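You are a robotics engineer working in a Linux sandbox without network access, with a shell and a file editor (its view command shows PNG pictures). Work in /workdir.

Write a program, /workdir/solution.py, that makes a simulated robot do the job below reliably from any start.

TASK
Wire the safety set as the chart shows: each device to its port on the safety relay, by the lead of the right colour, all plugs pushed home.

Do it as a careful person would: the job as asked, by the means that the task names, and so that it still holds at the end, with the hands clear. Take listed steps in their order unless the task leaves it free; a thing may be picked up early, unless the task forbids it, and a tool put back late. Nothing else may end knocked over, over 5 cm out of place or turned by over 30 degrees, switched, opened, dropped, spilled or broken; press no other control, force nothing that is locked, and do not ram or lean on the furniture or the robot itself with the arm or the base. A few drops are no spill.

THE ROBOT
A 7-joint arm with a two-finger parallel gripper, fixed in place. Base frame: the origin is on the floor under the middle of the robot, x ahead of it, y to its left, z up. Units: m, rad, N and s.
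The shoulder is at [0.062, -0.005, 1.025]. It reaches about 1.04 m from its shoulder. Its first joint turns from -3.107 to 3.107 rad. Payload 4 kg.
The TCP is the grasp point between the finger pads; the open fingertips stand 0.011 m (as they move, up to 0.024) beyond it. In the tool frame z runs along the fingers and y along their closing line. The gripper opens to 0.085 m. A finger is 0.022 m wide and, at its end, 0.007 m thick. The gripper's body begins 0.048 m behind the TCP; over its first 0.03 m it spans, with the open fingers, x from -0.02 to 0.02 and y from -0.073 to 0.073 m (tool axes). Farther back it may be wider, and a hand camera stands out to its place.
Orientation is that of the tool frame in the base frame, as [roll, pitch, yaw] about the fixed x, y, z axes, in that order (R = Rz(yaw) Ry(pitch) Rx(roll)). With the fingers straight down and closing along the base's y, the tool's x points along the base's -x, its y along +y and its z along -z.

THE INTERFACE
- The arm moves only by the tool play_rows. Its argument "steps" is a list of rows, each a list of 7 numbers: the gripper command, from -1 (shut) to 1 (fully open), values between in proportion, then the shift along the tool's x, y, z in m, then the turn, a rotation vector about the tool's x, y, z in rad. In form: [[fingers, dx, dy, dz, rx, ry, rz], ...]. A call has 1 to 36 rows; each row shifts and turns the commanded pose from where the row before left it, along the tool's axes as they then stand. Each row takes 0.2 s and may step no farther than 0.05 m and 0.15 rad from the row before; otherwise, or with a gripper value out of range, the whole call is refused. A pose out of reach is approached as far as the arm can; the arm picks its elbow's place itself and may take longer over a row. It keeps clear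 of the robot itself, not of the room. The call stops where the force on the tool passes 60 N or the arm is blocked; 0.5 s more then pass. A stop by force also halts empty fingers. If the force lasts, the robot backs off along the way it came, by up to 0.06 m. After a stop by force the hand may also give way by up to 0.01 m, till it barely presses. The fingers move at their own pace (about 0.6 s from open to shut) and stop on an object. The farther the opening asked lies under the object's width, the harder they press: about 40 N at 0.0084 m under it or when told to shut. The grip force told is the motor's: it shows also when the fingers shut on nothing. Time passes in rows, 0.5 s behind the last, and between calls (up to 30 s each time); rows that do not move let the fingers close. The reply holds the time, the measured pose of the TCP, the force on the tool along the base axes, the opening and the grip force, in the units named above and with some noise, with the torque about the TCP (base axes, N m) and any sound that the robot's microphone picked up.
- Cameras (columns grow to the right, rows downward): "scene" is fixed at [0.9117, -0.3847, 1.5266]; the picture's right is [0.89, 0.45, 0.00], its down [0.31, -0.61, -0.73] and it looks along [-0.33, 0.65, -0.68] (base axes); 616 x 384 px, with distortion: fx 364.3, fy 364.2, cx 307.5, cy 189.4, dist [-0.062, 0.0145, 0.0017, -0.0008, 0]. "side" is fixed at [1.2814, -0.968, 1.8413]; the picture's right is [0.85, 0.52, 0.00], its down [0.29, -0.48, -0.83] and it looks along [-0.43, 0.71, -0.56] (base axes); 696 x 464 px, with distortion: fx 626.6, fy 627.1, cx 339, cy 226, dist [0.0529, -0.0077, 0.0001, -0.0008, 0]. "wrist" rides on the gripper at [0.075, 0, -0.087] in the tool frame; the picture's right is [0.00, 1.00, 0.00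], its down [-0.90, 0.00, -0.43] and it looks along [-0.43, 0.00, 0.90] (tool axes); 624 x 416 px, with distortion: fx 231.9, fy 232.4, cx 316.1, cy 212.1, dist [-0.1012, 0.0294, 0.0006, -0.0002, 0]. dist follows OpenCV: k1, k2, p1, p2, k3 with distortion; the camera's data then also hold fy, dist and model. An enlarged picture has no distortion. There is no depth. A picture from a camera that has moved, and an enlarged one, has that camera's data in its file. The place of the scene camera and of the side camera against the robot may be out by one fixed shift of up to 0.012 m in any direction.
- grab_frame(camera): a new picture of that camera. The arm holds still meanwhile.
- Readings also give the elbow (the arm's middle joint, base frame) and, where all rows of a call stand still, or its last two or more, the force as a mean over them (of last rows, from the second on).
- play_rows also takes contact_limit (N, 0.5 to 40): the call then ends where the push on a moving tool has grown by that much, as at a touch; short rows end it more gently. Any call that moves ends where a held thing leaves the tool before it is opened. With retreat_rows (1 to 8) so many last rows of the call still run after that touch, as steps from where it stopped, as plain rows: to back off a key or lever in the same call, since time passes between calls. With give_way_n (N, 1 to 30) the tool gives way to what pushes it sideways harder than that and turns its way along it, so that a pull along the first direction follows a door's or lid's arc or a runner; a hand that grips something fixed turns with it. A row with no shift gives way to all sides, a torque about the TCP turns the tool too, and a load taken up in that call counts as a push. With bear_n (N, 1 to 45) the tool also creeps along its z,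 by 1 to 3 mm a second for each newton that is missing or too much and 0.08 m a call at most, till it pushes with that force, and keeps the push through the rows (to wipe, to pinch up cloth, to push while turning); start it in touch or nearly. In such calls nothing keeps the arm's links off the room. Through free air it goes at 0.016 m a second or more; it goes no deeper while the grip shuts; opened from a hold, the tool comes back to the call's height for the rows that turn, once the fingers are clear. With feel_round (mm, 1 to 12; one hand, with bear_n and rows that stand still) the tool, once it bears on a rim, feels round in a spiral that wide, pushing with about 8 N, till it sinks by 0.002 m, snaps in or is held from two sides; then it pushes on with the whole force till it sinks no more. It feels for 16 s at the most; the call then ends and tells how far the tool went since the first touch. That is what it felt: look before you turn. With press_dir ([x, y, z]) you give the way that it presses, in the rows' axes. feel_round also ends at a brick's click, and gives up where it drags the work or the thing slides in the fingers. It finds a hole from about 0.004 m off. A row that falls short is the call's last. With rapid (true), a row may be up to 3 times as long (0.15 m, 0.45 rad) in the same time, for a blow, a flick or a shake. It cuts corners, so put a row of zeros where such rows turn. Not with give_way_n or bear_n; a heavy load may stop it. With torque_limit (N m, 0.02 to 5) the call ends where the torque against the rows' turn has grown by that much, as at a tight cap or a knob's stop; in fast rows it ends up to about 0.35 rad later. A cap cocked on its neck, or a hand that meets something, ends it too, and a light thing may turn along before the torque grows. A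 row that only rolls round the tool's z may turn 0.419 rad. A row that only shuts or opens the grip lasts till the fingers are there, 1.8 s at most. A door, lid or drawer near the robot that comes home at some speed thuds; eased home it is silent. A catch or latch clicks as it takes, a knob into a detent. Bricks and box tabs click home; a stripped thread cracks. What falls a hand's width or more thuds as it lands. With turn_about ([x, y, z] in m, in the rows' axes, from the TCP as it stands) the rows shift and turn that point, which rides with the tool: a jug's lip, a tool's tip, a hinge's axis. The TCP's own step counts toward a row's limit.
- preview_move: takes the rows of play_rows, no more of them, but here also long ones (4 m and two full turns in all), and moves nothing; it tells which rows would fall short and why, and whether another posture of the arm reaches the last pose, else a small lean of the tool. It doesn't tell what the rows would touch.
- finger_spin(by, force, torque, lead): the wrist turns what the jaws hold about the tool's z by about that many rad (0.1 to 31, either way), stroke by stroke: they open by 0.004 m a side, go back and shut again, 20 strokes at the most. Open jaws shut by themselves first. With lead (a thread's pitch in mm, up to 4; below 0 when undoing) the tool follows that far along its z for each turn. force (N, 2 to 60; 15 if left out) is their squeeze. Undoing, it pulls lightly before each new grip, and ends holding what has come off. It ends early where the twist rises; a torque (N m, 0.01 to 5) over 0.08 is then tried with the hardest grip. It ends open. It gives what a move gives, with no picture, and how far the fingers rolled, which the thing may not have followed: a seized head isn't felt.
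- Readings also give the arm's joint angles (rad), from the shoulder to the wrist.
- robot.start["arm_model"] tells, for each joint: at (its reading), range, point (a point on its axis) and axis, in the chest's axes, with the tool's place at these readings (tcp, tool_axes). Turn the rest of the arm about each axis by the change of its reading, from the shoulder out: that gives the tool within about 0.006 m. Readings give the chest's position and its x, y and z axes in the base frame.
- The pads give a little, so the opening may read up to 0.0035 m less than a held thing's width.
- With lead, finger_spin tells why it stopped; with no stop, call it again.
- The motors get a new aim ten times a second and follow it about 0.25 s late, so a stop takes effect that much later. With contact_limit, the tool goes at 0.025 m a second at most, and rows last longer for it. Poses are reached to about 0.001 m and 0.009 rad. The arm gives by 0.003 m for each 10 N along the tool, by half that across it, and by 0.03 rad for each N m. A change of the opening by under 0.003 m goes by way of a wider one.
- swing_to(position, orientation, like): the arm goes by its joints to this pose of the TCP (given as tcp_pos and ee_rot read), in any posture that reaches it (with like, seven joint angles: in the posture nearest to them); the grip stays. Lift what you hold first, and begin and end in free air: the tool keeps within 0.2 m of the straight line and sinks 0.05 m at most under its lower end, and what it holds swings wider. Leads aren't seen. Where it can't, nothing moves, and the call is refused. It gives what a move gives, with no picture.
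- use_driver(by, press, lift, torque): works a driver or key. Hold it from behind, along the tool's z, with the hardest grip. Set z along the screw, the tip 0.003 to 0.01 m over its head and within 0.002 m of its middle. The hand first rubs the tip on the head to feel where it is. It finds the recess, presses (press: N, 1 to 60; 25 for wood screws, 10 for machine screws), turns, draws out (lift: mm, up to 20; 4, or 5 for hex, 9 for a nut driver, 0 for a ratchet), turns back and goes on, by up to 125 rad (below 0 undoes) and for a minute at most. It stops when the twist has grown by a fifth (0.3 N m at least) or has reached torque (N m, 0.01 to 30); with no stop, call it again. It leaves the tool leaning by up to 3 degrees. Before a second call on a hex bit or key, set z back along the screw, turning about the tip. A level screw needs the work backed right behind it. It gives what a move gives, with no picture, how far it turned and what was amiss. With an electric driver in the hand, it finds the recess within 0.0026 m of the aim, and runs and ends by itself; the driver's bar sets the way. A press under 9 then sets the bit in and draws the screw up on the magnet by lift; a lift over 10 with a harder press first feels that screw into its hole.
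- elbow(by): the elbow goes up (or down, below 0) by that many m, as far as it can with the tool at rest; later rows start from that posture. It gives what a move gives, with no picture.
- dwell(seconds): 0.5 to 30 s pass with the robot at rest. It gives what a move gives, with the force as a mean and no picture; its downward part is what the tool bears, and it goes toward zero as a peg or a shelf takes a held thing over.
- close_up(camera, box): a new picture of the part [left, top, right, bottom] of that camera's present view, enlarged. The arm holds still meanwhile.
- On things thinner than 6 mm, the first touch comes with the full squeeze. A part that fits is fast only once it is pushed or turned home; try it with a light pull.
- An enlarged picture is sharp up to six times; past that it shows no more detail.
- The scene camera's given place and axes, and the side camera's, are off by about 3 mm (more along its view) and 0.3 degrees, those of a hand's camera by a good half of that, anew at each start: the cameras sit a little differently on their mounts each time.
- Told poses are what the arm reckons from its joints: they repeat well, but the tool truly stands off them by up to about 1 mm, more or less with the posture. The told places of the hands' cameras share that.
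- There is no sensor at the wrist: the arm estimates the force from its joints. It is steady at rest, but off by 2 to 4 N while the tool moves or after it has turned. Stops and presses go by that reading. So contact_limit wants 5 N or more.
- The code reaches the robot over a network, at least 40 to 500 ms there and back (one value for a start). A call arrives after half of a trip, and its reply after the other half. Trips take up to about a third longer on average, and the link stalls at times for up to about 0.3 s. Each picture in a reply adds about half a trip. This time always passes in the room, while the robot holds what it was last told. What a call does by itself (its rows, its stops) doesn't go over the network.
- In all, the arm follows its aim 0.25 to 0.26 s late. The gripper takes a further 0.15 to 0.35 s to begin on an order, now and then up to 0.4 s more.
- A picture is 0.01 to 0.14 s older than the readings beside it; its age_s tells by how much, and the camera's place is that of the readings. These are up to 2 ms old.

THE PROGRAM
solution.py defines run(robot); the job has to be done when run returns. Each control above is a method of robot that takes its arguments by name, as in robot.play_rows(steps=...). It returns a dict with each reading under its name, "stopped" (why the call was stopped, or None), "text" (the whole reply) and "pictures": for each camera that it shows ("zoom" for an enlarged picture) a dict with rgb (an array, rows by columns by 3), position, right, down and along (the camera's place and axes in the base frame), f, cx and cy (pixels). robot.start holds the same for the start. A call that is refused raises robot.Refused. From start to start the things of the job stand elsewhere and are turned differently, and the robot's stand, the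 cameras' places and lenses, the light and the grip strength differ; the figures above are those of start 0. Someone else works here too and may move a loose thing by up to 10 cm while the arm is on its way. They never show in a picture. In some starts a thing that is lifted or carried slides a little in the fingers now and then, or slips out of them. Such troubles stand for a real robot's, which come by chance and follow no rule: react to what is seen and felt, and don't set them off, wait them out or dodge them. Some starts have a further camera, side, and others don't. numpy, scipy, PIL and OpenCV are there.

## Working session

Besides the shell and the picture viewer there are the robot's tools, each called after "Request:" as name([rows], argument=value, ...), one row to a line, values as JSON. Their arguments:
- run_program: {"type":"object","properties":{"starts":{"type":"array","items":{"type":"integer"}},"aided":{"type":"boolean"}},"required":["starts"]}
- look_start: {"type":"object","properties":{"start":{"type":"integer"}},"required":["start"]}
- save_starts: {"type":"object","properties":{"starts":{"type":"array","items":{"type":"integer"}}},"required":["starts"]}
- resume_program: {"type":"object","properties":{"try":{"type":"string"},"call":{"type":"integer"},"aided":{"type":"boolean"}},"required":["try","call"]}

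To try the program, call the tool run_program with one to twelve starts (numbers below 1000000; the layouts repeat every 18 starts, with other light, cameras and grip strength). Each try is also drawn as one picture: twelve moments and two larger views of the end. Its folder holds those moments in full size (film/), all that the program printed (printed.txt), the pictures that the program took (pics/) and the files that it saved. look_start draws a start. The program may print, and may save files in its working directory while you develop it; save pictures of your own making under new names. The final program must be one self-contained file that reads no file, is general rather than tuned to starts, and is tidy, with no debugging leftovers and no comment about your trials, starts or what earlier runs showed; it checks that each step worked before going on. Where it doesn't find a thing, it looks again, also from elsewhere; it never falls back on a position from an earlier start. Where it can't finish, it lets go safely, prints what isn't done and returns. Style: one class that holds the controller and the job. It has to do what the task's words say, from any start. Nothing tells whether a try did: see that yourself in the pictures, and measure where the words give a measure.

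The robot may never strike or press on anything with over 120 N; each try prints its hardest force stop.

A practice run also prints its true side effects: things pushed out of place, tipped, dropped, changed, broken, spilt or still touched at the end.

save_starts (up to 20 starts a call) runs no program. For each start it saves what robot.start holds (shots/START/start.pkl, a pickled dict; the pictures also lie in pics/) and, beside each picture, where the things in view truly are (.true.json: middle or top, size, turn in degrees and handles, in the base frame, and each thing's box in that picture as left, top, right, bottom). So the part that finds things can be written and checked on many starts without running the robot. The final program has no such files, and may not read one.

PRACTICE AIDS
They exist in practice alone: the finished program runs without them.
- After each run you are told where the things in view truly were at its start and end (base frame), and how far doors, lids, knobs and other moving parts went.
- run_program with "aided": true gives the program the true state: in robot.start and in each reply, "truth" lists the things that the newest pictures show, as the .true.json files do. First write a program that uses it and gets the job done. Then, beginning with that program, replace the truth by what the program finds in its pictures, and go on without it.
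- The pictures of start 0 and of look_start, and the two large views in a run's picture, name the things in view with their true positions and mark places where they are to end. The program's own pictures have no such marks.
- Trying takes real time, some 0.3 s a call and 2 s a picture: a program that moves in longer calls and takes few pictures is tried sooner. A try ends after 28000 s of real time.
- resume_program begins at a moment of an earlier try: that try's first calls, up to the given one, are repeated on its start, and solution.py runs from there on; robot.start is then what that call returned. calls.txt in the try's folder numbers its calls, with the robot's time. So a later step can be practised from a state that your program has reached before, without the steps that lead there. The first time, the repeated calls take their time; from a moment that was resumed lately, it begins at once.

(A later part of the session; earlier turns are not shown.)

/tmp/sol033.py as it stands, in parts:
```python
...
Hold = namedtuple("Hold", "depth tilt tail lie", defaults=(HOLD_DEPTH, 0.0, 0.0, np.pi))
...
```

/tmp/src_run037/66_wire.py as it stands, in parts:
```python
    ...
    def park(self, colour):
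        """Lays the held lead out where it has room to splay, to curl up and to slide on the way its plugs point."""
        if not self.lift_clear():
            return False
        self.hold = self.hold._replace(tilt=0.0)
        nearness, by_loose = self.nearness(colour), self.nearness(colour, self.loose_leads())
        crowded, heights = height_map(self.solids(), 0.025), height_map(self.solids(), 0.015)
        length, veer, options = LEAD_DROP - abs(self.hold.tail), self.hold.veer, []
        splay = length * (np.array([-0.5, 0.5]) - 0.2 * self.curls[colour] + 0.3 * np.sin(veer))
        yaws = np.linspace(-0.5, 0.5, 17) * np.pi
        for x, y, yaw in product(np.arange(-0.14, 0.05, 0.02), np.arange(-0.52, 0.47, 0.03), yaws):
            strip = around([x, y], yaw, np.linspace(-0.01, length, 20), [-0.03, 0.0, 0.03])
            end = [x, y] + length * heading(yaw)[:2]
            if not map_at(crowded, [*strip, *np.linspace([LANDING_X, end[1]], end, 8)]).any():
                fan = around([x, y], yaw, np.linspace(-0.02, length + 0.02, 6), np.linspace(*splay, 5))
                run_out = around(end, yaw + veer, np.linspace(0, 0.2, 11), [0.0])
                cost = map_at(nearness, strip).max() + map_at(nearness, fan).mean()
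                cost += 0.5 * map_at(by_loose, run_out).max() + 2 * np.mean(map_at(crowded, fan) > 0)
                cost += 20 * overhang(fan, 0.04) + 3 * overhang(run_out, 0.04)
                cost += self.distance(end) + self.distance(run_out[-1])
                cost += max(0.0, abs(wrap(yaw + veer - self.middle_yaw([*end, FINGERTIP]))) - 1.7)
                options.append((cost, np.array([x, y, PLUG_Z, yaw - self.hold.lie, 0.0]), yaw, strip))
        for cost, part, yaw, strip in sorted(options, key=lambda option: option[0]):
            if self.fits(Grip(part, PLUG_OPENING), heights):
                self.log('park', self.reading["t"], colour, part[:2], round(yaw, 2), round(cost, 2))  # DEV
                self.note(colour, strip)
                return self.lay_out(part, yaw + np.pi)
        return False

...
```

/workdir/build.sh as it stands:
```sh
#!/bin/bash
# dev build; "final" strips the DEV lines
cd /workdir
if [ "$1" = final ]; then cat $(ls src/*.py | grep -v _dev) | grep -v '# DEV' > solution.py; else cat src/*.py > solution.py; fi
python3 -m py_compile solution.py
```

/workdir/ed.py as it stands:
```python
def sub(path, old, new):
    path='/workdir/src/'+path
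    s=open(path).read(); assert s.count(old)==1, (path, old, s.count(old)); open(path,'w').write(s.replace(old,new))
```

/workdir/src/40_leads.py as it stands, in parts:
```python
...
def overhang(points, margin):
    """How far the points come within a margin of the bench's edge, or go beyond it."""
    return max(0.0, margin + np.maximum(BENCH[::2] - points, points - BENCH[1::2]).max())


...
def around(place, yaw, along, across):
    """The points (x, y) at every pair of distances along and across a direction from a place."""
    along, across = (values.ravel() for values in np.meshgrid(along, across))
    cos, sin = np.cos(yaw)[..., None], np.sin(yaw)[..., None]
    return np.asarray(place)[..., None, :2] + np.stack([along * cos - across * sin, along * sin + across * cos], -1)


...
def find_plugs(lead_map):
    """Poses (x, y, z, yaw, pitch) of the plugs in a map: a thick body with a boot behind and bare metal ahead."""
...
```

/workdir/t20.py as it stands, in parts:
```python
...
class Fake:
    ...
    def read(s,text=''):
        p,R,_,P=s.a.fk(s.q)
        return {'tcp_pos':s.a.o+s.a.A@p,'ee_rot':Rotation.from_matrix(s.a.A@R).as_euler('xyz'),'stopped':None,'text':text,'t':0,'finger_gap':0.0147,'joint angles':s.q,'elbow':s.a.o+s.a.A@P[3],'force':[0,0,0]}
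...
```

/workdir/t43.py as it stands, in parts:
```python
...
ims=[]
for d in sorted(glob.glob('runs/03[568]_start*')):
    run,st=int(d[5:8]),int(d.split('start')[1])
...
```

```bash
cd /workdir && sed -n 172,271p src/66_wire.py && cat src/95_job.py && cat t32.py && cat mkexp.py
```

```text
        return False

    # ------------------------------------------------------------ the job

    def connect_first(self, colour):
        """Lays the held lead out along the rack and plugs its held end in; returns whether that worked."""
        _, x, y, side = self.best_landing(colour, self.curls[colour])
        if not self.lift_clear():
            return False
        self.log('first', self.reading["t"], colour, round(x, 2), y, side, round(_, 2))  # DEV
        self.landings[y] += 1
        self.note(colour, [[-0.04, y], [x, y], [x, y + side * LAID_LENGTH]])
        return self.lay_out([x, y], -side * np.pi / 2, self.plug_pose([-0.06, y, 0.078])) and self.plug_in(colour, y)

    def connect_second(self, colour):
        """Plugs in the held end of a lead whose other end is in; returns whether that worked."""
        first, second = self.ends(colour)
        self.log('second', self.reading["t"], colour, second)  # DEV
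        x, y, _, *turn = self.present_pose()
        way = [np.array([at, y, LOW_Z, *turn]) for at in (x, min(x, -0.06))]
        self.note(colour, [[x, y] for x in (0.0, -ARCH_DEPTH) for y in (first, second)])
        return self.go(*way, self.plug_pose([-0.06, second, 0.078]), step=0.015) and self.plug_in(colour, second)

    def connect(self, colour):
        """Plugs the held lead in, taking it anew on the bench where the hold on it is not fit for that."""
        tethered = self.filled(colour)
        plug_in, lay_down = (self.connect_second, self.lay_aside) if tethered else (self.connect_first, self.park)
        for tries_left in (2, 1, 0):
            if self.holds_plug() and plug_in(colour):
                return
            if not (self.holds_any() and lay_down(colour) and tries_left and self.holds_plug() and self.regrip(colour)):
                break
        if not self.holds_any() and self.tool()[0][2] > 0.03:
            self.log('  lost', self.reading["t"], self.tool()[0])  # DEV
            self.note(colour, [self.tool()[0]])
        self.let_go()

    def advance(self, colour):
        """Takes hold of a lead and tries to bring one more of its plugs home."""
        filled = self.filled(colour)
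        loose = [y for y in filled if not self.is_home(y)]
        grip = None if loose or filled and len(self.bad_grips) > 2 else self.find_grip(colour)
        self.log('grip', self.reading["t"], colour, bool(grip))  # DEV
        if self.pick(colour, grip) if grip else filled and self.pull_out(colour, (loose + filled)[0]):
            if self.holds_plug() or not filled:
                self.bad_grips.clear()
            if grip and not filled:
                self.curls[colour] = grip.curl
            self.connect(colour)
        self.speeds = {}

    def urge(self, colour):
        """How much there is to be said for going on with a lead now."""
        turns = -6 * (self.setbacks[colour] // 3)
        if self.filled(colour):
            return turns + 4
        # A lead that lies before the rack, or has no room to spare beyond the others' sockets, comes early.
        port, device = self.sockets[colour]
        spare = min(abs(port + np.sign(device - port) * LAID_LENGTH) - 0.25, 0.12)
        early = 2.7 * (abs(self.place(colour)[1]) < 0.18) - 10 * spare
        # Lifting a lead may set one that it touches sliding, and that had better be the nearer of the two.
        out = self.distance(self.place(colour))
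        stirs = any(self.distance(self.place(other)) > out for other in self.neighbours(colour))
        return turns + early - 0.3 * stirs - self.best_landing(colour, 0)[0]

    def plugs_home(self, colour):
        return sum(map(self.is_home, self.sockets[colour]))

    def unfinished(self):
        return [colour for colour in self.sockets if self.plugs_home(colour) < 2]

    def inspect_all(self):
        for middle in (0.177, 0.0, -0.21):
            self.travel(self.pose([-0.03, middle, 0.2], 0.0))
            self.opening = FULL_OPENING
            view = self.look_at_face(middle)
            for colour, sockets in self.sockets.items():
                for y in sockets:
                    if abs(y - middle) < 0.08:
                        self.inspect(view, colour, y)

    def wire_up(self):
        """Works on the leads till a last look shows every plug home."""
        self.opening, self.maps = PLUG_OPENING, {}
        for spot in SEARCH_SPOTS[:3]:
            self.look_over(spot)
        for _ in range(MOST_STEPS):
            self.truth()  # DEV
            colour = self.sliding_lead() or max(self.unfinished(), key=self.urge)
            self.log('STEP', self.reading["t"], colour, {c: round(self.urge(c), 2) for c in self.unfinished()} if 0 else '')  # DEV
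            before = self.plugs_home(colour)
            self.advance(colour)
            self.setbacks[colour] += self.plugs_home(colour) <= before
            if self.reading["finger_gap"] < EMPTY_GAP:
                raise RuntimeError("the fingers no longer open")
            if "pop" in self.heard or not self.unfinished():
                self.heard.clear()
                self.inspect_all()
                if not self.unfinished():
                    return

    def run(self):
        try:
            self.find_rack()
            self.calibrate()
            self.sockets = self.find_wiring()
            self.wire_up()
        except (RuntimeError, self.robot.Refused) as error:
            print("Stopped:", error)
        except BaseException as error:  # DEV
            import traceback; self.log(traceback.format_exc()[-900:])  # DEV
            return print("dev stop", repr(error)[:80], self.unfinished())  # DEV
        self.let_go()
        self.slide([0, 0, max(0.0, SAFE_Z - self.tool()[0][2])])
        self.truth()  # DEV
        self.log('END', self.reading["t"], self.unfinished(), dict(self.setbacks))  # DEV
        if not self.sockets:
            print("Nothing is wired.")
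        elif self.unfinished():
            print("Not wired:", ", ".join(self.unfinished()))
        else:
            print("All leads are wired and pushed home.")


def run(robot):
    Wiring(robot).run()
# where would carrying parks go now?
from t27 import *
import re, importlib.util
s=importlib.util.spec_from_file_location('A','/tmp/sol033.py'); A=importlib.util.module_from_spec(s); s.loader.exec_module(A)
ims=[]
for d in sorted(glob.glob('runs/028_start*')+glob.glob('runs/03[03]_start*')):
    run,st=int(d[5:8]),int(d.split('start')[1]); L=open(d+'/log.txt').read().splitlines(); ks=[]
    if len(sys.argv)>1 and str(st) not in sys.argv[1:]: continue
    for n,l in enumerate(L):
        if l.startswith('watch'): ks.append(int(l.split()[1]))
        if l.startswith('pick'):
            nums=[float(x) for x in re.findall(r'-?\d+\.?\d*(?:e-?\d+)?',l)]; pk=(ks[-1],l.split()[2],np.array(nums[1:5]),nums[9],nums[11])
        if l.startswith('park') and pk[3]<0:
            k0,c,part,tail,lie=pk
            w,v=mk(run,st,k0); plugs=find_plugs(w.in_sight[c]); veer=np.angle(sum(np.exp(1j*(p[3]-part[3]-lie)) for p in plugs))
            maps={}
            for k in ks[-8:]:
                for cc,m in lead_maps(lv((run,st),k),w.solids()).items():
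                    if m.sum()>2500 or (cc not in maps and m.sum()>400): maps[cc]=m
            w.maps=maps
            for cc,(a,b) in w.sockets.items():
                if a in w.seated and b in w.seated: w.note(cc,[[x,y] for x in (0.0,-ARCH_DEPTH) for y in (a,b)])
            out=[]; im=np.full((*blank_map().shape,3),200,np.uint8); im[height_map(w.solids(),0.001)>0]=120
            for cc,m in w.maps.items(): im[m>0]=COL[cc]
            px=lambda p:tuple(np.round(cells(p)[::-1]).astype(int).tolist())
            for M,col in ((A,(0,0,0)),(sys.modules['solution'],(255,0,255))):
                u=M.Wiring.__new__(M.Wiring); u.__dict__.update(w.__dict__); u.maps=dict(w.maps); u.curls=Counter(); u.reading={'t':0}
                u.hold=M.Hold(0.017,0,tail,lie) if M is A else M.Hold(0.017,0,tail,lie,veer)
                u.lift_clear=lambda:True; u.lay_out=lambda *a:True; got=[]; u.log=lambda *a:got.append(a); u.park(c)
                p,yaw,cost=got[0][3:]; out.append((np.round(p,2).tolist(),yaw,cost)); e=p+(LEAD_DROP+tail)*heading(yaw)[:2]
                cv2.line(im,px(p),px(e),col,5); cv2.arrowedLine(im,px(e),px(e+.08*heading(yaw+veer)[:2]),col,4)
            print(run,st,st%18,c,'veer %.2f'%veer,*[f'{a} {b:.2f} {c_:.2f} |' for a,b,c_ in out])
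            im=np.ascontiguousarray(im[::-1,::-1]); cv2.putText(im,f'{st} {c}',(3,50),0,2,(255,0,255),3); ims.append(im)
show(ims,4,330)
# python3 mkexp.py RUN START CALL exp.py : builds solution.py that resumes at that call with the saved state
import sys, pickle, base64, subprocess, os, re, numpy as np, zlib
subprocess.run('./build.sh')
run, start, call, exp = int(sys.argv[1]), int(sys.argv[2]), int(sys.argv[3]), sys.argv[4]
d = 'runs/%03d_start%d' % (run, start)
t = [float(l.split()[1]) for l in open(d + '/calls.txt') if l.split()[0] == str(call)][0]
if os.path.exists(d + '/states.pkl'):
    f = open(d + '/states.pkl', 'rb'); S = []
    try:
        while True: S.append(pickle.load(f))
    except EOFError: pass
    state = min(S, key=lambda s: abs(s[0] - t))[1]
    st = pickle.load(open(d + '/start.pkl', 'rb'))
else:
    st = pickle.load(open(f'shots/{start}/start.pkl', 'rb'))
    v = pickle.load(open(d + '/v020.pkl', 'rb')); L = open(d + '/log.txt').read()
    nums = lambda s: np.array(s.split(), float)
    state = dict(origin=v['origin'], axes=v['frame'], mount_error=nums(re.findall(r'mount \[([^]]*)\]', L)[-1]) / 1000,
                 chart=nums(re.findall(r'chart \[[^]]*\] \S+ \[([^]]*)\]', L)[-1]), opening=0.0)
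state['dumps'] = 0
st = {k: v for k, v in st.items() if k != 'truth'}
blob = base64.b64encode(zlib.compress(pickle.dumps((st, state)))).decode()
s = open('solution.py').read()
s += f'''

def run(robot):
    import pickle, base64, zlib
    st, state = pickle.loads(zlib.decompress(base64.b64decode("{blob}")))
    class R: start = st
    w = Wiring(R)
    w.robot, w.reading = robot, robot.start
    w.__dict__.update(state); w.hold = Hold(*w.hold)
    try: experiment(w)
    except KeyboardInterrupt: print('dev limit')

''' + open(exp).read()
open('solution.py', 'w').write(s)
print('resume at', t)
```

```bash
cd /workdir && cat t27.py | head -30 && cp solution.py /tmp/sol038.py && rm -rf /tmp/src_run038 && cp -r src /tmp/src_run038 && for d in runs/0[23]*_start*; do s=${d##*start}; if [ $((s % 18)) -eq 15 ] && [ -f $d/log.txt ]; then echo "$d: $(grep -E '^park' $d/log.txt | tr '\n' ';') $(grep -E '^END' $d/log.txt)"; fi; done
```

```text
# why no direct plug grip on loose leads?
from dv import *
ims=[]
def mk(run,st,k):
    start=pickle.load(open(f'runs/{run:03d}_start{st}/start.pkl','rb'))
    v=lv((run,st),k); w=Wiring.__new__(Wiring); w.seated=v['seated']; w.chart=v['chart']; w.start=start; w.origin=v['origin']; w.axes=v['frame']
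    w.sockets=dict(yellow=(.036,.212),blue=(-.036,.142),red=(.072,-.142),orange=(0.,-.21),green=(-.072,-.278))
    w.in_sight=lead_maps(v,w.solids()); w.maps={a:b for a,b in w.in_sight.items() if b.any()}; w.speeds={}; w.bad_grips=[]; w.landings=Counter(); w.log=lambda *a:0; w.find_lead=lambda c:w.in_sight[c].sum()>400
    return w,v
if __name__=='__main__':
  run=int(sys.argv[1])
  for st in map(int,sys.argv[2:]):
    k=None; L=open(f'runs/{run:03d}_start{st}/log.txt').read().splitlines()
    for n,l in enumerate(L):
        if l.startswith('watch'): k=int(l.split()[1])
        if l.startswith("grip") and float(l.split()[1])<1200:
            c=l.split()[2]
            if 'True' in l and float(L[n+1].split()[-3])==0: continue
            w,v=mk(run,st,k)
            if w.filled(c): continue
            own=w.in_sight[c]; others=clutter_map(w.in_sight[o] for o in HUES if o!=c)
            plugs=find_plugs(own); g=w.find_grip(c)
            print(st,k,c,'->',g and (np.round(g.part[:4],2),np.round(g[1:6],3)))
            H=height_map(w.solids(),0.007)
            for p in plugs:
                gs=[g for _,g in plug_grips([p],own,others)]
                print('    plug',np.round(p[:4],2),'dist %.3f'%w.distance(p),'rel %.2f'%wrap(p[3]-w.bearing(p)),'width %.3f'%bare_width(own,others,p),len(gs),'reach',sum(w.reaches(w.grip_pose(g)) for g in gs),'fit',sum(w.fits(g,H) for g in gs))
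            im=bgr(sample(v,bench_points(0.006))); px=lambda p:tuple(np.round(cells(p)[::-1]).astype(int).tolist())
            for p in plugs: cv2.arrowedLine(im,px(p[:3]),px(p[:3]+.03*heading(p[3])),(255,255,0),1)
            if g: cv2.arrowedLine(im,px(g.part[:3]),px(g.part[:3]+.03*heading(g.part[3])),(255,0,255),2)
runs/020_start15:  
runs/024_start51: park 572.1 yellow [-0.1   0.41] 2.75 1.01; END 845.1 [] {'orange': np.int64(0), 'red': np.int64(1), 'blue': np.int64(0), 'yellow': np.int64(1), 'green': np.int64(0)}
runs/025_start33: park 474.6 yellow [-0.12  0.44] 1.57 0.92;park 548.2 yellow [-0.04  0.41] 2.75 0.95; END 1530.4 ['yellow'] {'orange': np.int64(0), 'red': np.int64(0), 'blue': np.int64(1), 'yellow': 30, 'green': np.int64(1)}
runs/026_start105: park 699.9 yellow [-0.08  0.23] 1.18 1.01; END 879.3 [] {'orange': np.int64(0), 'red': np.int64(1), 'blue': np.int64(0), 'yellow': np.int64(5), 'green': np.int64(0)}
runs/026_start69: park 738.2 yellow [-0.14 -0.52] 1.18 0.38; END 902.4 [] {'orange': np.int64(0), 'red': np.int64(0), 'blue': np.int64(0), 'yellow': np.int64(9), 'green': np.int64(0)}
runs/026_start87: park 502.7 yellow [-0.14  0.41] -1.18 0.35; END 759.7 [] {'orange': np.int64(0), 'red': np.int64(0), 'blue': np.int64(0), 'yellow': np.int64(3), 'green': np.int64(0)}
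runs/028_start123: park 451.8 yellow [-0.12  0.32] 0.59 1.65; END 713.8 [] {'orange': np.int64(0), 'red': np.int64(0), 'blue': np.int64(0), 'yellow': np.int64(1), 'green': np.int64(0)}
runs/028_start141: park 647.0 yellow [-0.12  0.32] 0.59 1.66; END 935.3 [] {'orange': np.int64(0), 'red': np.int64(0), 'blue': np.int64(2), 'yellow': np.int64(1), 'green': np.int64(0)}
runs/030_start231: park 752.2 yellow [-0.1  -0.52] 1.57 1.21;park 812.9 yellow [-0.12  0.41] -0.2 1.82;park 881.6 green [-0.1  -0.52] 0.79 1.66; END 1162.0 [] {'orange': np.int64(1), 'green': np.int64(3), 'red': np.int64(1), 'blue': np.int64(0), 'yellow': np.int64(3)}
runs/033_start249: park 451.3 yellow [-0.14  0.35] 0.39 1.64;park 544.5 yellow [-0.14  0.32] 0.2 1.67; END 822.1 [] {'orange': np.int64(0), 'red': np.int64(0), 'blue': np.int64(0), 'yellow': np.int64(2), 'green': np.int64(0)}
runs/033_start267: park 507.4 yellow [-0.12  0.32] 0.59 1.66; END 818.9 [] {'orange': np.int64(0), 'red': np.int64(1), 'blue': np.int64(0), 'yellow': np.int64(2), 'green': np.int64(0)}
runs/035_start285: park 529.0 yellow [-0.14  0.23] 1.57 1.48; END 837.6 [] {'orange': np.int64(0), 'red': np.int64(0), 'blue': np.int64(0), 'yellow': np.int64(1), 'green': np.int64(0)}
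runs/035_start303: park 641.0 yellow [-0.14  0.23] 1.57 1.48;park 1026.7 yellow [-0.14  0.32] 0.0 2.67; END 1283.8 ['yellow'] {'orange': np.int64(0), 'red': np.int64(2), 'blue': np.int64(0), 'yellow': 28, 'green': np.int64(2)}
runs/035_start321: park 557.5 yellow [-0.14  0.23] 1.57 1.48;park 637.2 yellow [-0.12  0.44] -0.39 1.69; END 1186.9 [] {'orange': np.int64(0), 'red': np.int64(0), 'blue': np.int64(2), 'yellow': np.int64(4), 'green': np.int64(0)}
runs/036_start339: park 450.6 yellow [-0.14  0.23] 1.57 1.5; END 720.0 [] {'orange': np.int64(0), 'red': np.int64(0), 'blue': np.int64(0), 'yellow': np.int64(1), 'green': np.int64(0)}
runs/036_start357: park 540.1 yellow [-0.14  0.2 ] 1.57 1.51;park 608.5 yellow [-0.14  0.35] 0.0 2.38;park 661.5 yellow [-0.12  0.32] 0.0 2.53; END 959.5 [] {'orange': np.int64(0), 'red': np.int64(0), 'blue': np.int64(0), 'yellow': np.int64(3), 'green': np.int64(0)}
runs/036_start375: park 603.9 yellow [-0.14  0.23] 1.57 1.48; END 915.5 [] {'orange': np.int64(2), 'red': np.int64(0), 'blue': np.int64(0), 'yellow': np.int64(1), 'green': np.int64(0)}
runs/038_start429: park 512.7 yellow [-0.14  0.29] 1.37 1.52; END 843.6 [] {'orange': np.int64(0), 'red': np.int64(0), 'blue': np.int64(0), 'yellow': np.int64(1), 'green': np.int64(0)}
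runs/038_start447: park 534.1 yellow [-0.14  0.23] 1.57 1.48; END 1533.1 ['yellow'] {'orange': np.int64(0), 'red': np.int64(1), 'blue': np.int64(1), 'yellow': 30, 'green': np.int64(0)}
runs/038_start465: park 610.3 blue [-0.14  0.44] 0.0 2.22;park 674.5 blue [-0.14  0.38] -0.2 2.11;park 859.3 yellow [-0.14  0.2 ] 1.57 1.51;park 943.7 yellow [-0.14  0.32] 0.0 3.51; END 1398.6 [] {'orange': np.int64(1), 'red': np.int64(1), 'blue': np.int64(2), 'yellow': np.int64(4), 'green': np.int64(1)}
runs/038_start483: park 437.2 yellow [-0.14  0.2 ] 1.57 1.51;park 520.2 yellow [-0.14  0.44] 0.0 1.75; END 827.6 [] {'orange': np.int64(0), 'red': np.int64(0), 'blue': np.int64(0), 'yellow': np.int64(3), 'green': np.int64(0)}
```

```bash
cd /workdir && sed -n 20,230p src/64_grip.py
```

```text
    def is_home(self, y):
        return self.seated.get(y, np.inf) < HOME_OUT

    def place(self, colour):
        """Where a lead was last seen or put."""
        return middle_of(self.maps[colour]) if colour in self.maps else np.array(SEARCH_SPOTS[0])

    def note(self, colour, corners):
        """Notes the area in which a lead should now be lying."""
        self.maps[colour] = blank_map()
        fill(self.maps[colour], np.clip(np.asarray(corners)[:, :2], BENCH[::2], np.subtract(BENCH[1::2], 0.001)))

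    def nearness(self, colour, leads=HUES):
        """The map of nearness to those of the leads that aren't of this colour."""
        return nearness_map(self.maps[other] for other in self.maps if other in leads and other != colour)

    def neighbours(self, colour):
        """The loose leads that a lead touches or nearly so."""
        nearness = nearness_map([self.maps.get(colour, blank_map())])
        return [other for other in self.loose_leads() if other != colour and (nearness * self.maps[other]).max() > 0.5]

    def look_over(self, spot):
        """Surveys the leads from above a spot of the bench, or from as near to it as the arm reaches."""
        yaw, foot = self.bearing(spot), np.array([*spot[:2], SAFE_Z])
        for back in np.arange(0.06, 0.6, 0.02):
            tilt = max(0.0, np.arctan2(back, 0.38) - 0.2)
            pose = self.pose(foot - (back - 0.075 * np.cos(tilt) - 0.087 * np.sin(tilt)) * heading(yaw), yaw, tilt)
            if self.distance(pose) < 0.5 or self.reaches(pose):
                break
        self.travel(pose)
        return self.survey(spot)

    def survey(self, spot):
        """Maps the leads in sight; keeps and returns the maps of those sought at the spot or seen whole."""
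        self.in_sight, self.speeds, kept = lead_maps(self.look(), self.solids()), {}, {}
        for colour, lead_map in self.in_sight.items():
            sought = colour not in self.maps or np.linalg.norm(self.place(colour) - spot) < 0.1
            whole = lead_map.sum() > 2500 and np.linalg.norm(middle_of(lead_map) - spot) < 0.3
            if whole or sought and lead_map.sum() > 400:
                self.maps[colour] = kept[colour] = lead_map
        return kept

    def watch(self, spot):
        """Surveys twice from above a spot, to tell which loose leads are sliding and how fast; returns those seen."""
        before, then = self.look_over(spot), self.reading["t"]
        self.reading = self.robot.dwell(seconds=0.5)
        self.survey(spot)
        seen = [colour for colour in before if self.in_sight[colour].sum() > 400]
        for colour in seen:
            if not self.filled(colour):
                shift = shift_between(before[colour], self.in_sight[colour])
                if np.linalg.norm(shift) > 0.0025 or differ(before[colour], self.in_sight[colour]):
                    self.speeds[colour] = shift / (self.reading["t"] - then)
        self.log('watch', self.dumps, self.reading["t"], np.round(spot, 2), list(before), self.speeds or '')  # DEV
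        return seen

    def sliding_lead(self):
        """Checks on the loose leads, first on those that the last one touched; returns one that is sliding, if any."""
        unchecked = [colour for colour in self.sockets if not self.filled(colour)]
        while unchecked:
            hand = self.tool()[0][:2]
            unchecked.sort(key=lambda colour: (colour not in self.stirred, np.linalg.norm(self.place(colour) - hand)))
            seen = self.watch(self.place(unchecked[0]))
            unchecked = [colour for colour in unchecked[1:] if colour not in seen]
            if self.speeds:
                return max(self.speeds, key=lambda colour: self.distance(self.place(colour) + 30 * self.speeds[colour]))
        return None

    def find_lead(self, colour):
        """Brings a lead into sight, from a new side after each setback; returns whether it was found."""
        aside = min(self.setbacks[colour], 2) * 0.04 * heading(2.4 * self.setbacks[colour])[:2]
        if colour in self.speeds or colour in self.watch(self.place(colour) + aside):
            return True
        self.maps.pop(colour, None)
        return any(colour in self.look_over(spot) for spot in SEARCH_SPOTS) and colour in self.watch(self.place(colour))

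    # ------------------------------------------------------------ gripping a lead

    def grip_pose(self, grip):
        """The tool pose that takes the grip's part with the fingertips just above the bench."""
        part = grip.part
        pose = self.pose(part[:3], part[3], grip.tilt) + [0, 0, 0, 0, *grip.roll * heading(part[3] + np.pi / 2)[:2]]
        axes = tool_axes(*pose[3:])
        dip = np.abs(axes[2, :2]) @ [PAD_HALF_WIDTH, grip.opening / 2 + FINGER_THICKNESS]
        pose[:3] -= max(HOLD_DEPTH, FINGERTIP + (0.95 * part[2] - grip.floor - dip) / axes[2, 2]) * axes[:, 2]
        return pose

    def fits(self, grip, heights):
        """Whether the arm reaches the grip, with the hand clear of all that stands on the bench on its way down."""
        lean = (TOOL_LENGTH + FINGERTIP) * np.sin([grip.tilt, grip.roll, 0.0]) @ turn_z(-grip.part[3])
        if self.distance(grip.part[:3] - lean) > WRIST_REACH[1] + 0.02:
            return False
        pose = self.grip_pose(grip)
        if not self.reaches(pose) or abs(pose[3] - self.middle_yaw(pose)) > ROLL_RANGE:
            return False
        hand, above = hand_points(grip.opening), self.leaned(pose + [0, 0, SAFE_Z - pose[2], 0, 0, 0])
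        way = [*np.linspace(pose, above, 9)[:5]]
        if grip.tail > 0:
            way.append(pose - [*STROKES[1] * heading(pose[3]), 0, 0, 0])
        hands = (at[:3] + hand @ tool_axes(*at[3:]).T for at in way)
        return all(np.all(points[:, 2] > map_at(heights, points) - 0.002) for points in hands)

    def best_grip(self, options, margins):
        """The cheapest of the (cost, grip) options that fits and hasn't failed twice; or None."""
        for margin in margins:
            heights = height_map(self.solids(), margin)
            for _, grip in sorted(options, key=lambda option: option[0]):
                failures = sum(np.linalg.norm(grip.part[:2] - bad) < 0.012 for bad in self.bad_grips)
                if failures < 2 and self.fits(grip, heights):
                    return grip
        return None

    def find_grip(self, colour):
        """The best grip on a free plug of the lead or, failing that, on its cable; or None."""
        if not self.find_lead(colour):
            return None
        maps = self.in_sight | {lead: foreseen(self.in_sight[lead], speed) for lead, speed in self.speeds.items()}
        own = maps.pop(colour)
        others, plugs, middle = clutter_map(maps.values()), find_plugs(own), middle_of(own)
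        if self.filled(colour):
            y = self.filled(colour)[0]
            holds = cable_holds(tethered_trail(own, y), own, others, PLUG_OPENING)
            holds = [hold for hold in holds if not leads_to_socket(hold[1], y)]
            options = [*plug_grips(plugs, own, others), *shallow_grips(plugs), *reeling_grips(holds, middle)]
            return self.best_grip(options, [0.004])
        sliding = colour in self.speeds
        holds = list(cable_holds(loose_trail(own, plugs), own, others, CATCHING_OPENING if sliding else PLUG_OPENING))
        options = [(cost + 0.6, grip) for cost, grip in reeling_grips(holds, middle)]
        options += [] if sliding else plug_grips(plugs, own, others)
        landings = {curl: self.best_landing(colour, curl)[0] for curl in {round(grip.curl, 1) for _, grip in options}}
        options = [(cost + landings[round(grip.curl, 1)], grip) for cost, grip in options]
        options += [(cost + 4, grip) for cost, grip in carrying_grips(holds, middle, plugs)]
        options = [(cost + 0.2 * self.distance(grip.part), grip) for cost, grip in options]
        firm = [(cost, grip) for cost, grip in options if abs(grip.tilt) < FIRM_TILT]
        return self.best_grip(firm, [0.018] * sliding + [0.007, 0.003]) or self.best_grip(options, [0.005])

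    def over(self, grip, height=HOVER):
        return self.grip_pose(grip) + [0, 0, height, 0, 0, 0]

    def sight_part(self, colour, grip):
        """The pose of the grip's part by a look from close by; or None."""
        part = grip.part
        ring = (0.06 if grip.tail else 0.045) * np.array([heading(angle) for angle in range(6)])
        view = self.look_closely(part[:3] + ring)
        found = (find_cable if grip.tail else find_plugs)(lead_maps(view, self.solids())[colour])
        seen = min(found, key=lambda seen: np.linalg.norm(seen[:2] - part[:2]), default=None)
        if seen is None or np.linalg.norm(seen[:2] - part[:2]) > (0.025 if grip.tail else 0.012):
            self.log('  not there', self.dumps, seen)  # DEV
            return None
        if grip.tail:
            across = np.array([*heading(seen[3] + np.pi / 2), 0, 0])
            return part + across * (across @ (seen - part))
        seen, fit = fit_plug(view, colour, seen, np.array([0.005, 0.005, 0.005, 0.1, 0.1]))
        self.log('  fit', self.dumps, seen, round(fit, 2))  # DEV
        if fit < 0.5 or abs(wrap(seen[3] - part[3])) > 0.4 or abs(seen[4]) > 0.6:
            return None
        return np.array([*(seen[:2] - 0.0005 * heading(seen[3])[:2]), max(seen[2] - 0.001, PLUG_Z), *seen[3:]])

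    def settle_on(self, colour, grip):
        """Eases the hovering fingers down astride a lead that lies still; returns the grip that they have, or None."""
        seen = self.sight_part(colour, grip)
        if seen is None:
            return None
        grip = grip._replace(part=seen)
        down = self.go(self.over(grip, 0.018)) and self.go(self.grip_pose(grip), step=0.005, contact_limit=10)
        return grip if down else None

    def pounce_on(self, colour, grip):
        """Follows a sliding lead and drops the fingers astride its cable; returns the grip that they have, or None."""
        before, then, speed = None, None, self.speeds[colour]
        for _ in range(6):
            now, maps = self.reading["t"], lead_maps(self.look(), self.solids())
            own = maps.pop(colour)
            if before is not None:
                speed = shift_between(before, own) / (now - then)
            ahead = cropped(moved(own, DROP_TIME * speed), grip.part, 0.12)
            holds = cable_holds([], ahead, np.maximum.reduce([*maps.values()]), CATCHING_OPENING)
            last, grip = grip, self.best_grip([*nearby_grips(holds, grip)], [0.005])
            self.log('  follow', self.dumps, now, np.round(speed * 1000, 1), grip and (np.round(grip.part[:4] - last.part[:4], 3), round(grip.opening, 3), round(grip.tilt, 1)))  # DEV
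            if grip is None:
                return None
            shift = np.linalg.norm(grip.part[:2] - last.part[:2])
            self.opening = grip.opening
            if before is not None and shift < 0.03 and abs(grip.part[3] - last.part[3]) < 0.3:
                return grip if self.go(*(self.over(grip, height) for height in (0.025, 0.012, 0.0))) else None
            heights, way = height_map(self.solids(), 0.003), np.linspace(last.part, grip.part, int(shift / 0.02) + 2)
            clear = all(self.fits(grip._replace(part=part), heights) for part in way[1:-1])
            if not (self.go if clear else self.travel)(self.over(grip)):
                return None
            before, then = cropped(own, grip.part, 0.08), now
        return None

    def pick(self, colour, grip):
        """Takes a planned grip; returns whether the fingers hold the lead."""
        self.log('pick', self.reading["t"], colour, grip.part[:4], *np.round(grip[1:], 3))  # DEV
        self.opening, self.stirred = grip.opening, self.neighbours(colour)
        self.bad_grips.append(grip.part[:2])
        descend = self.pounce_on if colour in self.speeds else self.settle_on
        grip = self.travel(self.over(grip)) and descend(colour, grip)
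        if grip:
            depth = np.linalg.norm(self.grip_pose(grip)[:3] - grip.part[:3])
            self.hold = Hold(depth, grip.tilt, grip.tail, grip.lie, grip.veer)
            self.set_fingers(0.0)
            reeled = grip.tail > 0 and self.reel_in(colour, grip.opening)
            if reeled or (self.holds_any() if self.hold.tail else self.holds_plug()):
                return True
            self.log('  missed', self.reading["finger_gap"])  # DEV
            self.set_fingers(grip.opening)
        self.slide([0, 0, 0.05], still=0)
        return False
```

```bash
cd /workdir && sed -n 15,37p src/40_leads.py && python3 - <<'E'
import re
s=open('t32.py').read()
s=s.replace("/tmp/sol033.py","/tmp/sol038.py").replace("glob.glob('runs/028_start*')+glob.glob('runs/03[03]_start*')","glob.glob('runs/03[568]_start*')")
s=s.replace("u.hold=M.Hold(0.017,0,tail,lie) if M is A else M.Hold(0.017,0,tail,lie,veer)","u.hold=M.Hold(0.017,0,tail,lie,veer)")
s=s.replace("pk=(ks[-1],l.split()[2],np.array(nums[1:5]),nums[9],nums[11])","pk=(ks[-1],l.split()[2],np.array(nums[1:5]),nums[9],nums[11],nums[12])")
s=s.replace("k0,c,part,tail,lie=pk","k0,c,part,tail,lie,veer=pk")
s=s.replace("; plugs=find_plugs(w.in_sight[c]); veer=np.angle(sum(np.exp(1j*(p[3]-part[3]-lie)) for p in plugs))","")
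s=s.replace("'veer %.2f'%veer,","'tail %.2f veer %.2f'%(tail,veer),l.split('[')[1],'=>',")
open('t44.py','w').write(s)
E
python3 - <<'E'
import sys; sys.path.insert(0,'/workdir')
from ed import sub
sub('66_wire.py',"""                cost += 20 * overhang(fan, 0.04) + 3 * overhang(run_out, 0.04)
""","""                cost += 20 * overhang(fan, 0.04) + 3 * overhang(run_out, 0.04) + 6 * overhang(straight_on, 0.04)
""")
sub('66_wire.py',"""                run_out = around(end, yaw + veer, np.linspace(0, 0.2, 11), [0.0])
""","""                run_out, straight_on = (around(end, yaw + turn, np.linspace(0, 0.2, 11), [0.0]) for turn in (veer, 0))
""")
E
./build.sh && time python3 t44.py
```

```text
def map_at(bench_map, points):
    """The map's values at points; those off the bench get the value at its edge."""
    index = np.clip(np.round(cells(points)).astype(int), 0, np.subtract(bench_map.shape, 1))
    return bench_map[index[..., 0], index[..., 1]]


def overhang(points, margin):
    """How far the points come within a margin of the bench's edge, or go beyond it."""
    return max(0.0, margin + np.maximum(BENCH[::2] - points, points - BENCH[1::2]).max())


def fill(bench_map, points, value=1):
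    """Marks the area that the points span."""
    cv2.fillConvexPoly(bench_map, cv2.convexHull(np.round(cells(points)[:, ::-1]).astype(np.int32)), value)


def around(place, yaw, along, across):
    """The points (x, y) at every pair of distances along and across a direction from a place."""
    along, across = (values.ravel() for values in np.meshgrid(along, across))
    cos, sin = np.cos(yaw)[..., None], np.sin(yaw)[..., None]
    return np.asarray(place)[..., None, :2] + np.stack([along * cos - across * sin, along * sin + across * cos], -1)


35 270 0 red tail -0.19 veer 0.53 -0.12  0.44] -1.37 1.66 => [-0.12, 0.44] -1.37 1.66 | [-0.12, 0.44] -1.37 1.66 |
35 278 8 red tail -0.19 veer 1.30 -0.14  0.41] -1.57 1.29 => [-0.14, 0.41] -1.57 1.29 | [-0.14, 0.41] -1.57 1.29 |
35 278 8 blue tail -0.19 veer 0.00 -0.14  0.44] -0.39 1.49 => [-0.14, -0.52] 1.57 1.93 | [-0.14, -0.52] 1.57 1.93 |
35 285 15 yellow tail -0.19 veer -1.00 -0.14  0.23] 1.57 1.48 => [-0.14, 0.23] 1.57 1.48 | [-0.14, 0.32] 0.59 1.76 |
35 288 0 red tail -0.19 veer 0.53 -0.12  0.44] -1.37 1.66 => [-0.12, 0.44] -1.37 1.66 | [-0.12, 0.44] -1.37 1.66 |
35 296 8 red tail -0.19 veer 1.34 -0.14  0.41] -1.57 1.29 => [-0.14, 0.41] -1.57 1.29 | [-0.14, 0.41] -1.57 1.29 |
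35 303 15 yellow tail -0.19 veer -1.01 -0.14  0.23] 1.57 1.48 => [-0.14, 0.23] 1.57 1.48 | [-0.14, 0.32] 0.59 1.76 |
35 303 15 yellow tail -0.02 veer 2.68 -0.14  0.32] 0.0 2.67 => [-0.14, 0.32] 0.00 2.68 | [-0.14, 0.32] 0.00 3.20 |
35 306 0 red tail -0.19 veer 0.54 -0.12  0.44] -1.37 1.65 => [-0.12, 0.44] -1.37 1.65 | [-0.12, 0.44] -1.37 1.65 |
35 314 8 red tail -0.19 veer 1.31 -0.14  0.41] -1.57 1.29 => [-0.14, 0.41] -1.57 1.29 | [-0.14, 0.41] -1.57 1.29 |
35 321 15 yellow tail -0.19 veer -1.02 -0.14  0.23] 1.57 1.48 => [-0.14, 0.23] 1.57 1.48 | [-0.14, 0.32] 0.59 1.76 |
35 321 15 yellow tail -0.17 veer -0.21 -0.12  0.44] -0.39 1.69 => [-0.12, 0.44] -0.39 1.69 | [-0.12, 0.44] -0.39 1.69 |
35 332 8 red tail -0.19 veer 1.33 -0.14  0.41] -1.57 1.29 => [-0.14, 0.41] -1.57 1.29 | [-0.14, 0.41] -1.57 1.29 |
35 332 8 green tail -0.16 veer 0.03 -0.08 -0.52] 1.57 1.27 => [-0.08, -0.52] 1.57 1.26 | [-0.08, -0.52] 1.57 1.26 |
36 339 15 yellow tail -0.19 veer -0.96 -0.14  0.23] 1.57 1.5 => [-0.14, 0.23] 1.57 1.50 | [-0.12, 0.32] 0.59 1.80 |
36 342 0 red tail -0.19 veer 0.54 -0.12  0.44] -1.37 1.66 => [-0.12, 0.44] -1.37 1.66 | [-0.12, 0.44] -1.37 1.66 |
36 350 8 red tail -0.19 veer 1.32 -0.14  0.41] -1.57 1.29 => [-0.14, 0.41] -1.57 1.29 | [-0.14, 0.41] -1.57 1.29 |
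36 357 15 yellow tail -0.19 veer -0.93 -0.14  0.2 ] 1.57 1.51 => [-0.14, 0.2] 1.57 1.51 | [-0.14, 0.44] -0.20 1.82 |
36 357 15 yellow tail -0.09 veer 2.00 -0.12  0.32] 0.0 2.53 => [-0.12, 0.32] 0.00 2.52 | [-0.12, 0.44] -1.57 2.66 |
36 368 8 red tail -0.19 veer 1.35 -0.14  0.41] -1.57 1.29 => [-0.14, 0.41] -1.57 1.29 | [-0.14, 0.41] -1.57 1.29 |
36 375 15 yellow tail -0.19 veer -1.01 -0.14  0.23] 1.57 1.48 => [-0.14, 0.23] 1.57 1.48 | [-0.14, 0.32] 0.59 1.76 |
36 386 8 green tail -0.17 veer -0.31 -0.12  0.08] 1.57 1.66 => [-0.1, -0.52] 1.57 1.30 | [-0.1, -0.52] 1.57 1.30 |
36 386 8 red tail -0.19 veer 1.70 -0.14 -0.37] -1.57 1.54 => [-0.14, -0.37] -1.57 1.54 | [-0.14, 0.32] 0.00 1.99 |
36 404 8 red tail -0.19 veer 1.31 -0.14  0.41] -1.57 1.29 => [-0.14, 0.41] -1.57 1.29 | [-0.14, 0.41] -1.57 1.29 |
38 422 8 red tail -0.19 veer 1.31 -0.14  0.41] -1.57 1.28 => [-0.14, 0.41] -1.57 1.28 | [-0.14, 0.41] -1.57 1.28 |
38 422 8 blue tail -0.19 veer 0.00 -0.14  0.44] -0.39 1.49 => [-0.14, 0.44] -0.39 1.49 | [-0.14, 0.44] -0.39 1.49 |
38 429 15 yellow tail -0.19 veer -1.22 -0.14  0.29] 1.37 1.52 => [-0.14, 0.29] 1.37 1.52 | [-0.14, 0.38] 0.39 1.59 |
38 432 0 red tail -0.19 veer 0.54 -0.12  0.44] -1.37 1.65 => [-0.12, 0.44] -1.37 1.65 | [-0.12, 0.44] -1.37 1.65 |
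38 440 8 red tail -0.19 veer 1.35 -0.14  0.41] -1.57 1.29 => [-0.14, 0.41] -1.57 1.29 | [-0.14, 0.41] -1.57 1.29 |
38 447 15 yellow tail -0.19 veer -1.01 -0.14  0.23] 1.57 1.48 => [-0.14, 0.23] 1.57 1.48 | [-0.14, 0.32] 0.59 1.76 |
38 458 8 red tail -0.19 veer 1.30 -0.14  0.41] -1.57 1.28 => [-0.14, 0.41] -1.57 1.28 | [-0.14, 0.41] -1.57 1.28 |
38 465 15 yellow tail -0.19 veer -0.89 -0.14  0.2 ] 1.57 1.51 => [-0.14, 0.2] 1.57 1.51 | [-0.08, 0.41] -0.20 1.78 |
38 476 8 red tail -0.19 veer 1.28 -0.14  0.44] -1.37 1.3 => [-0.14, 0.44] -1.37 1.30 | [-0.14, 0.44] -1.37 1.30 |
38 483 15 yellow tail -0.19 veer -0.90 -0.14  0.2 ] 1.57 1.51 => [-0.14, 0.2] 1.57 1.51 | [-0.08, 0.41] -0.20 1.79 |
real	4m44.968s
user	3m24.057s
sys	0m14.539s
```

```bash
cd /workdir && ./build.sh && rm -rf /tmp/src_run039 && cp -r src /tmp/src_run039
```

```text
(no output)
```

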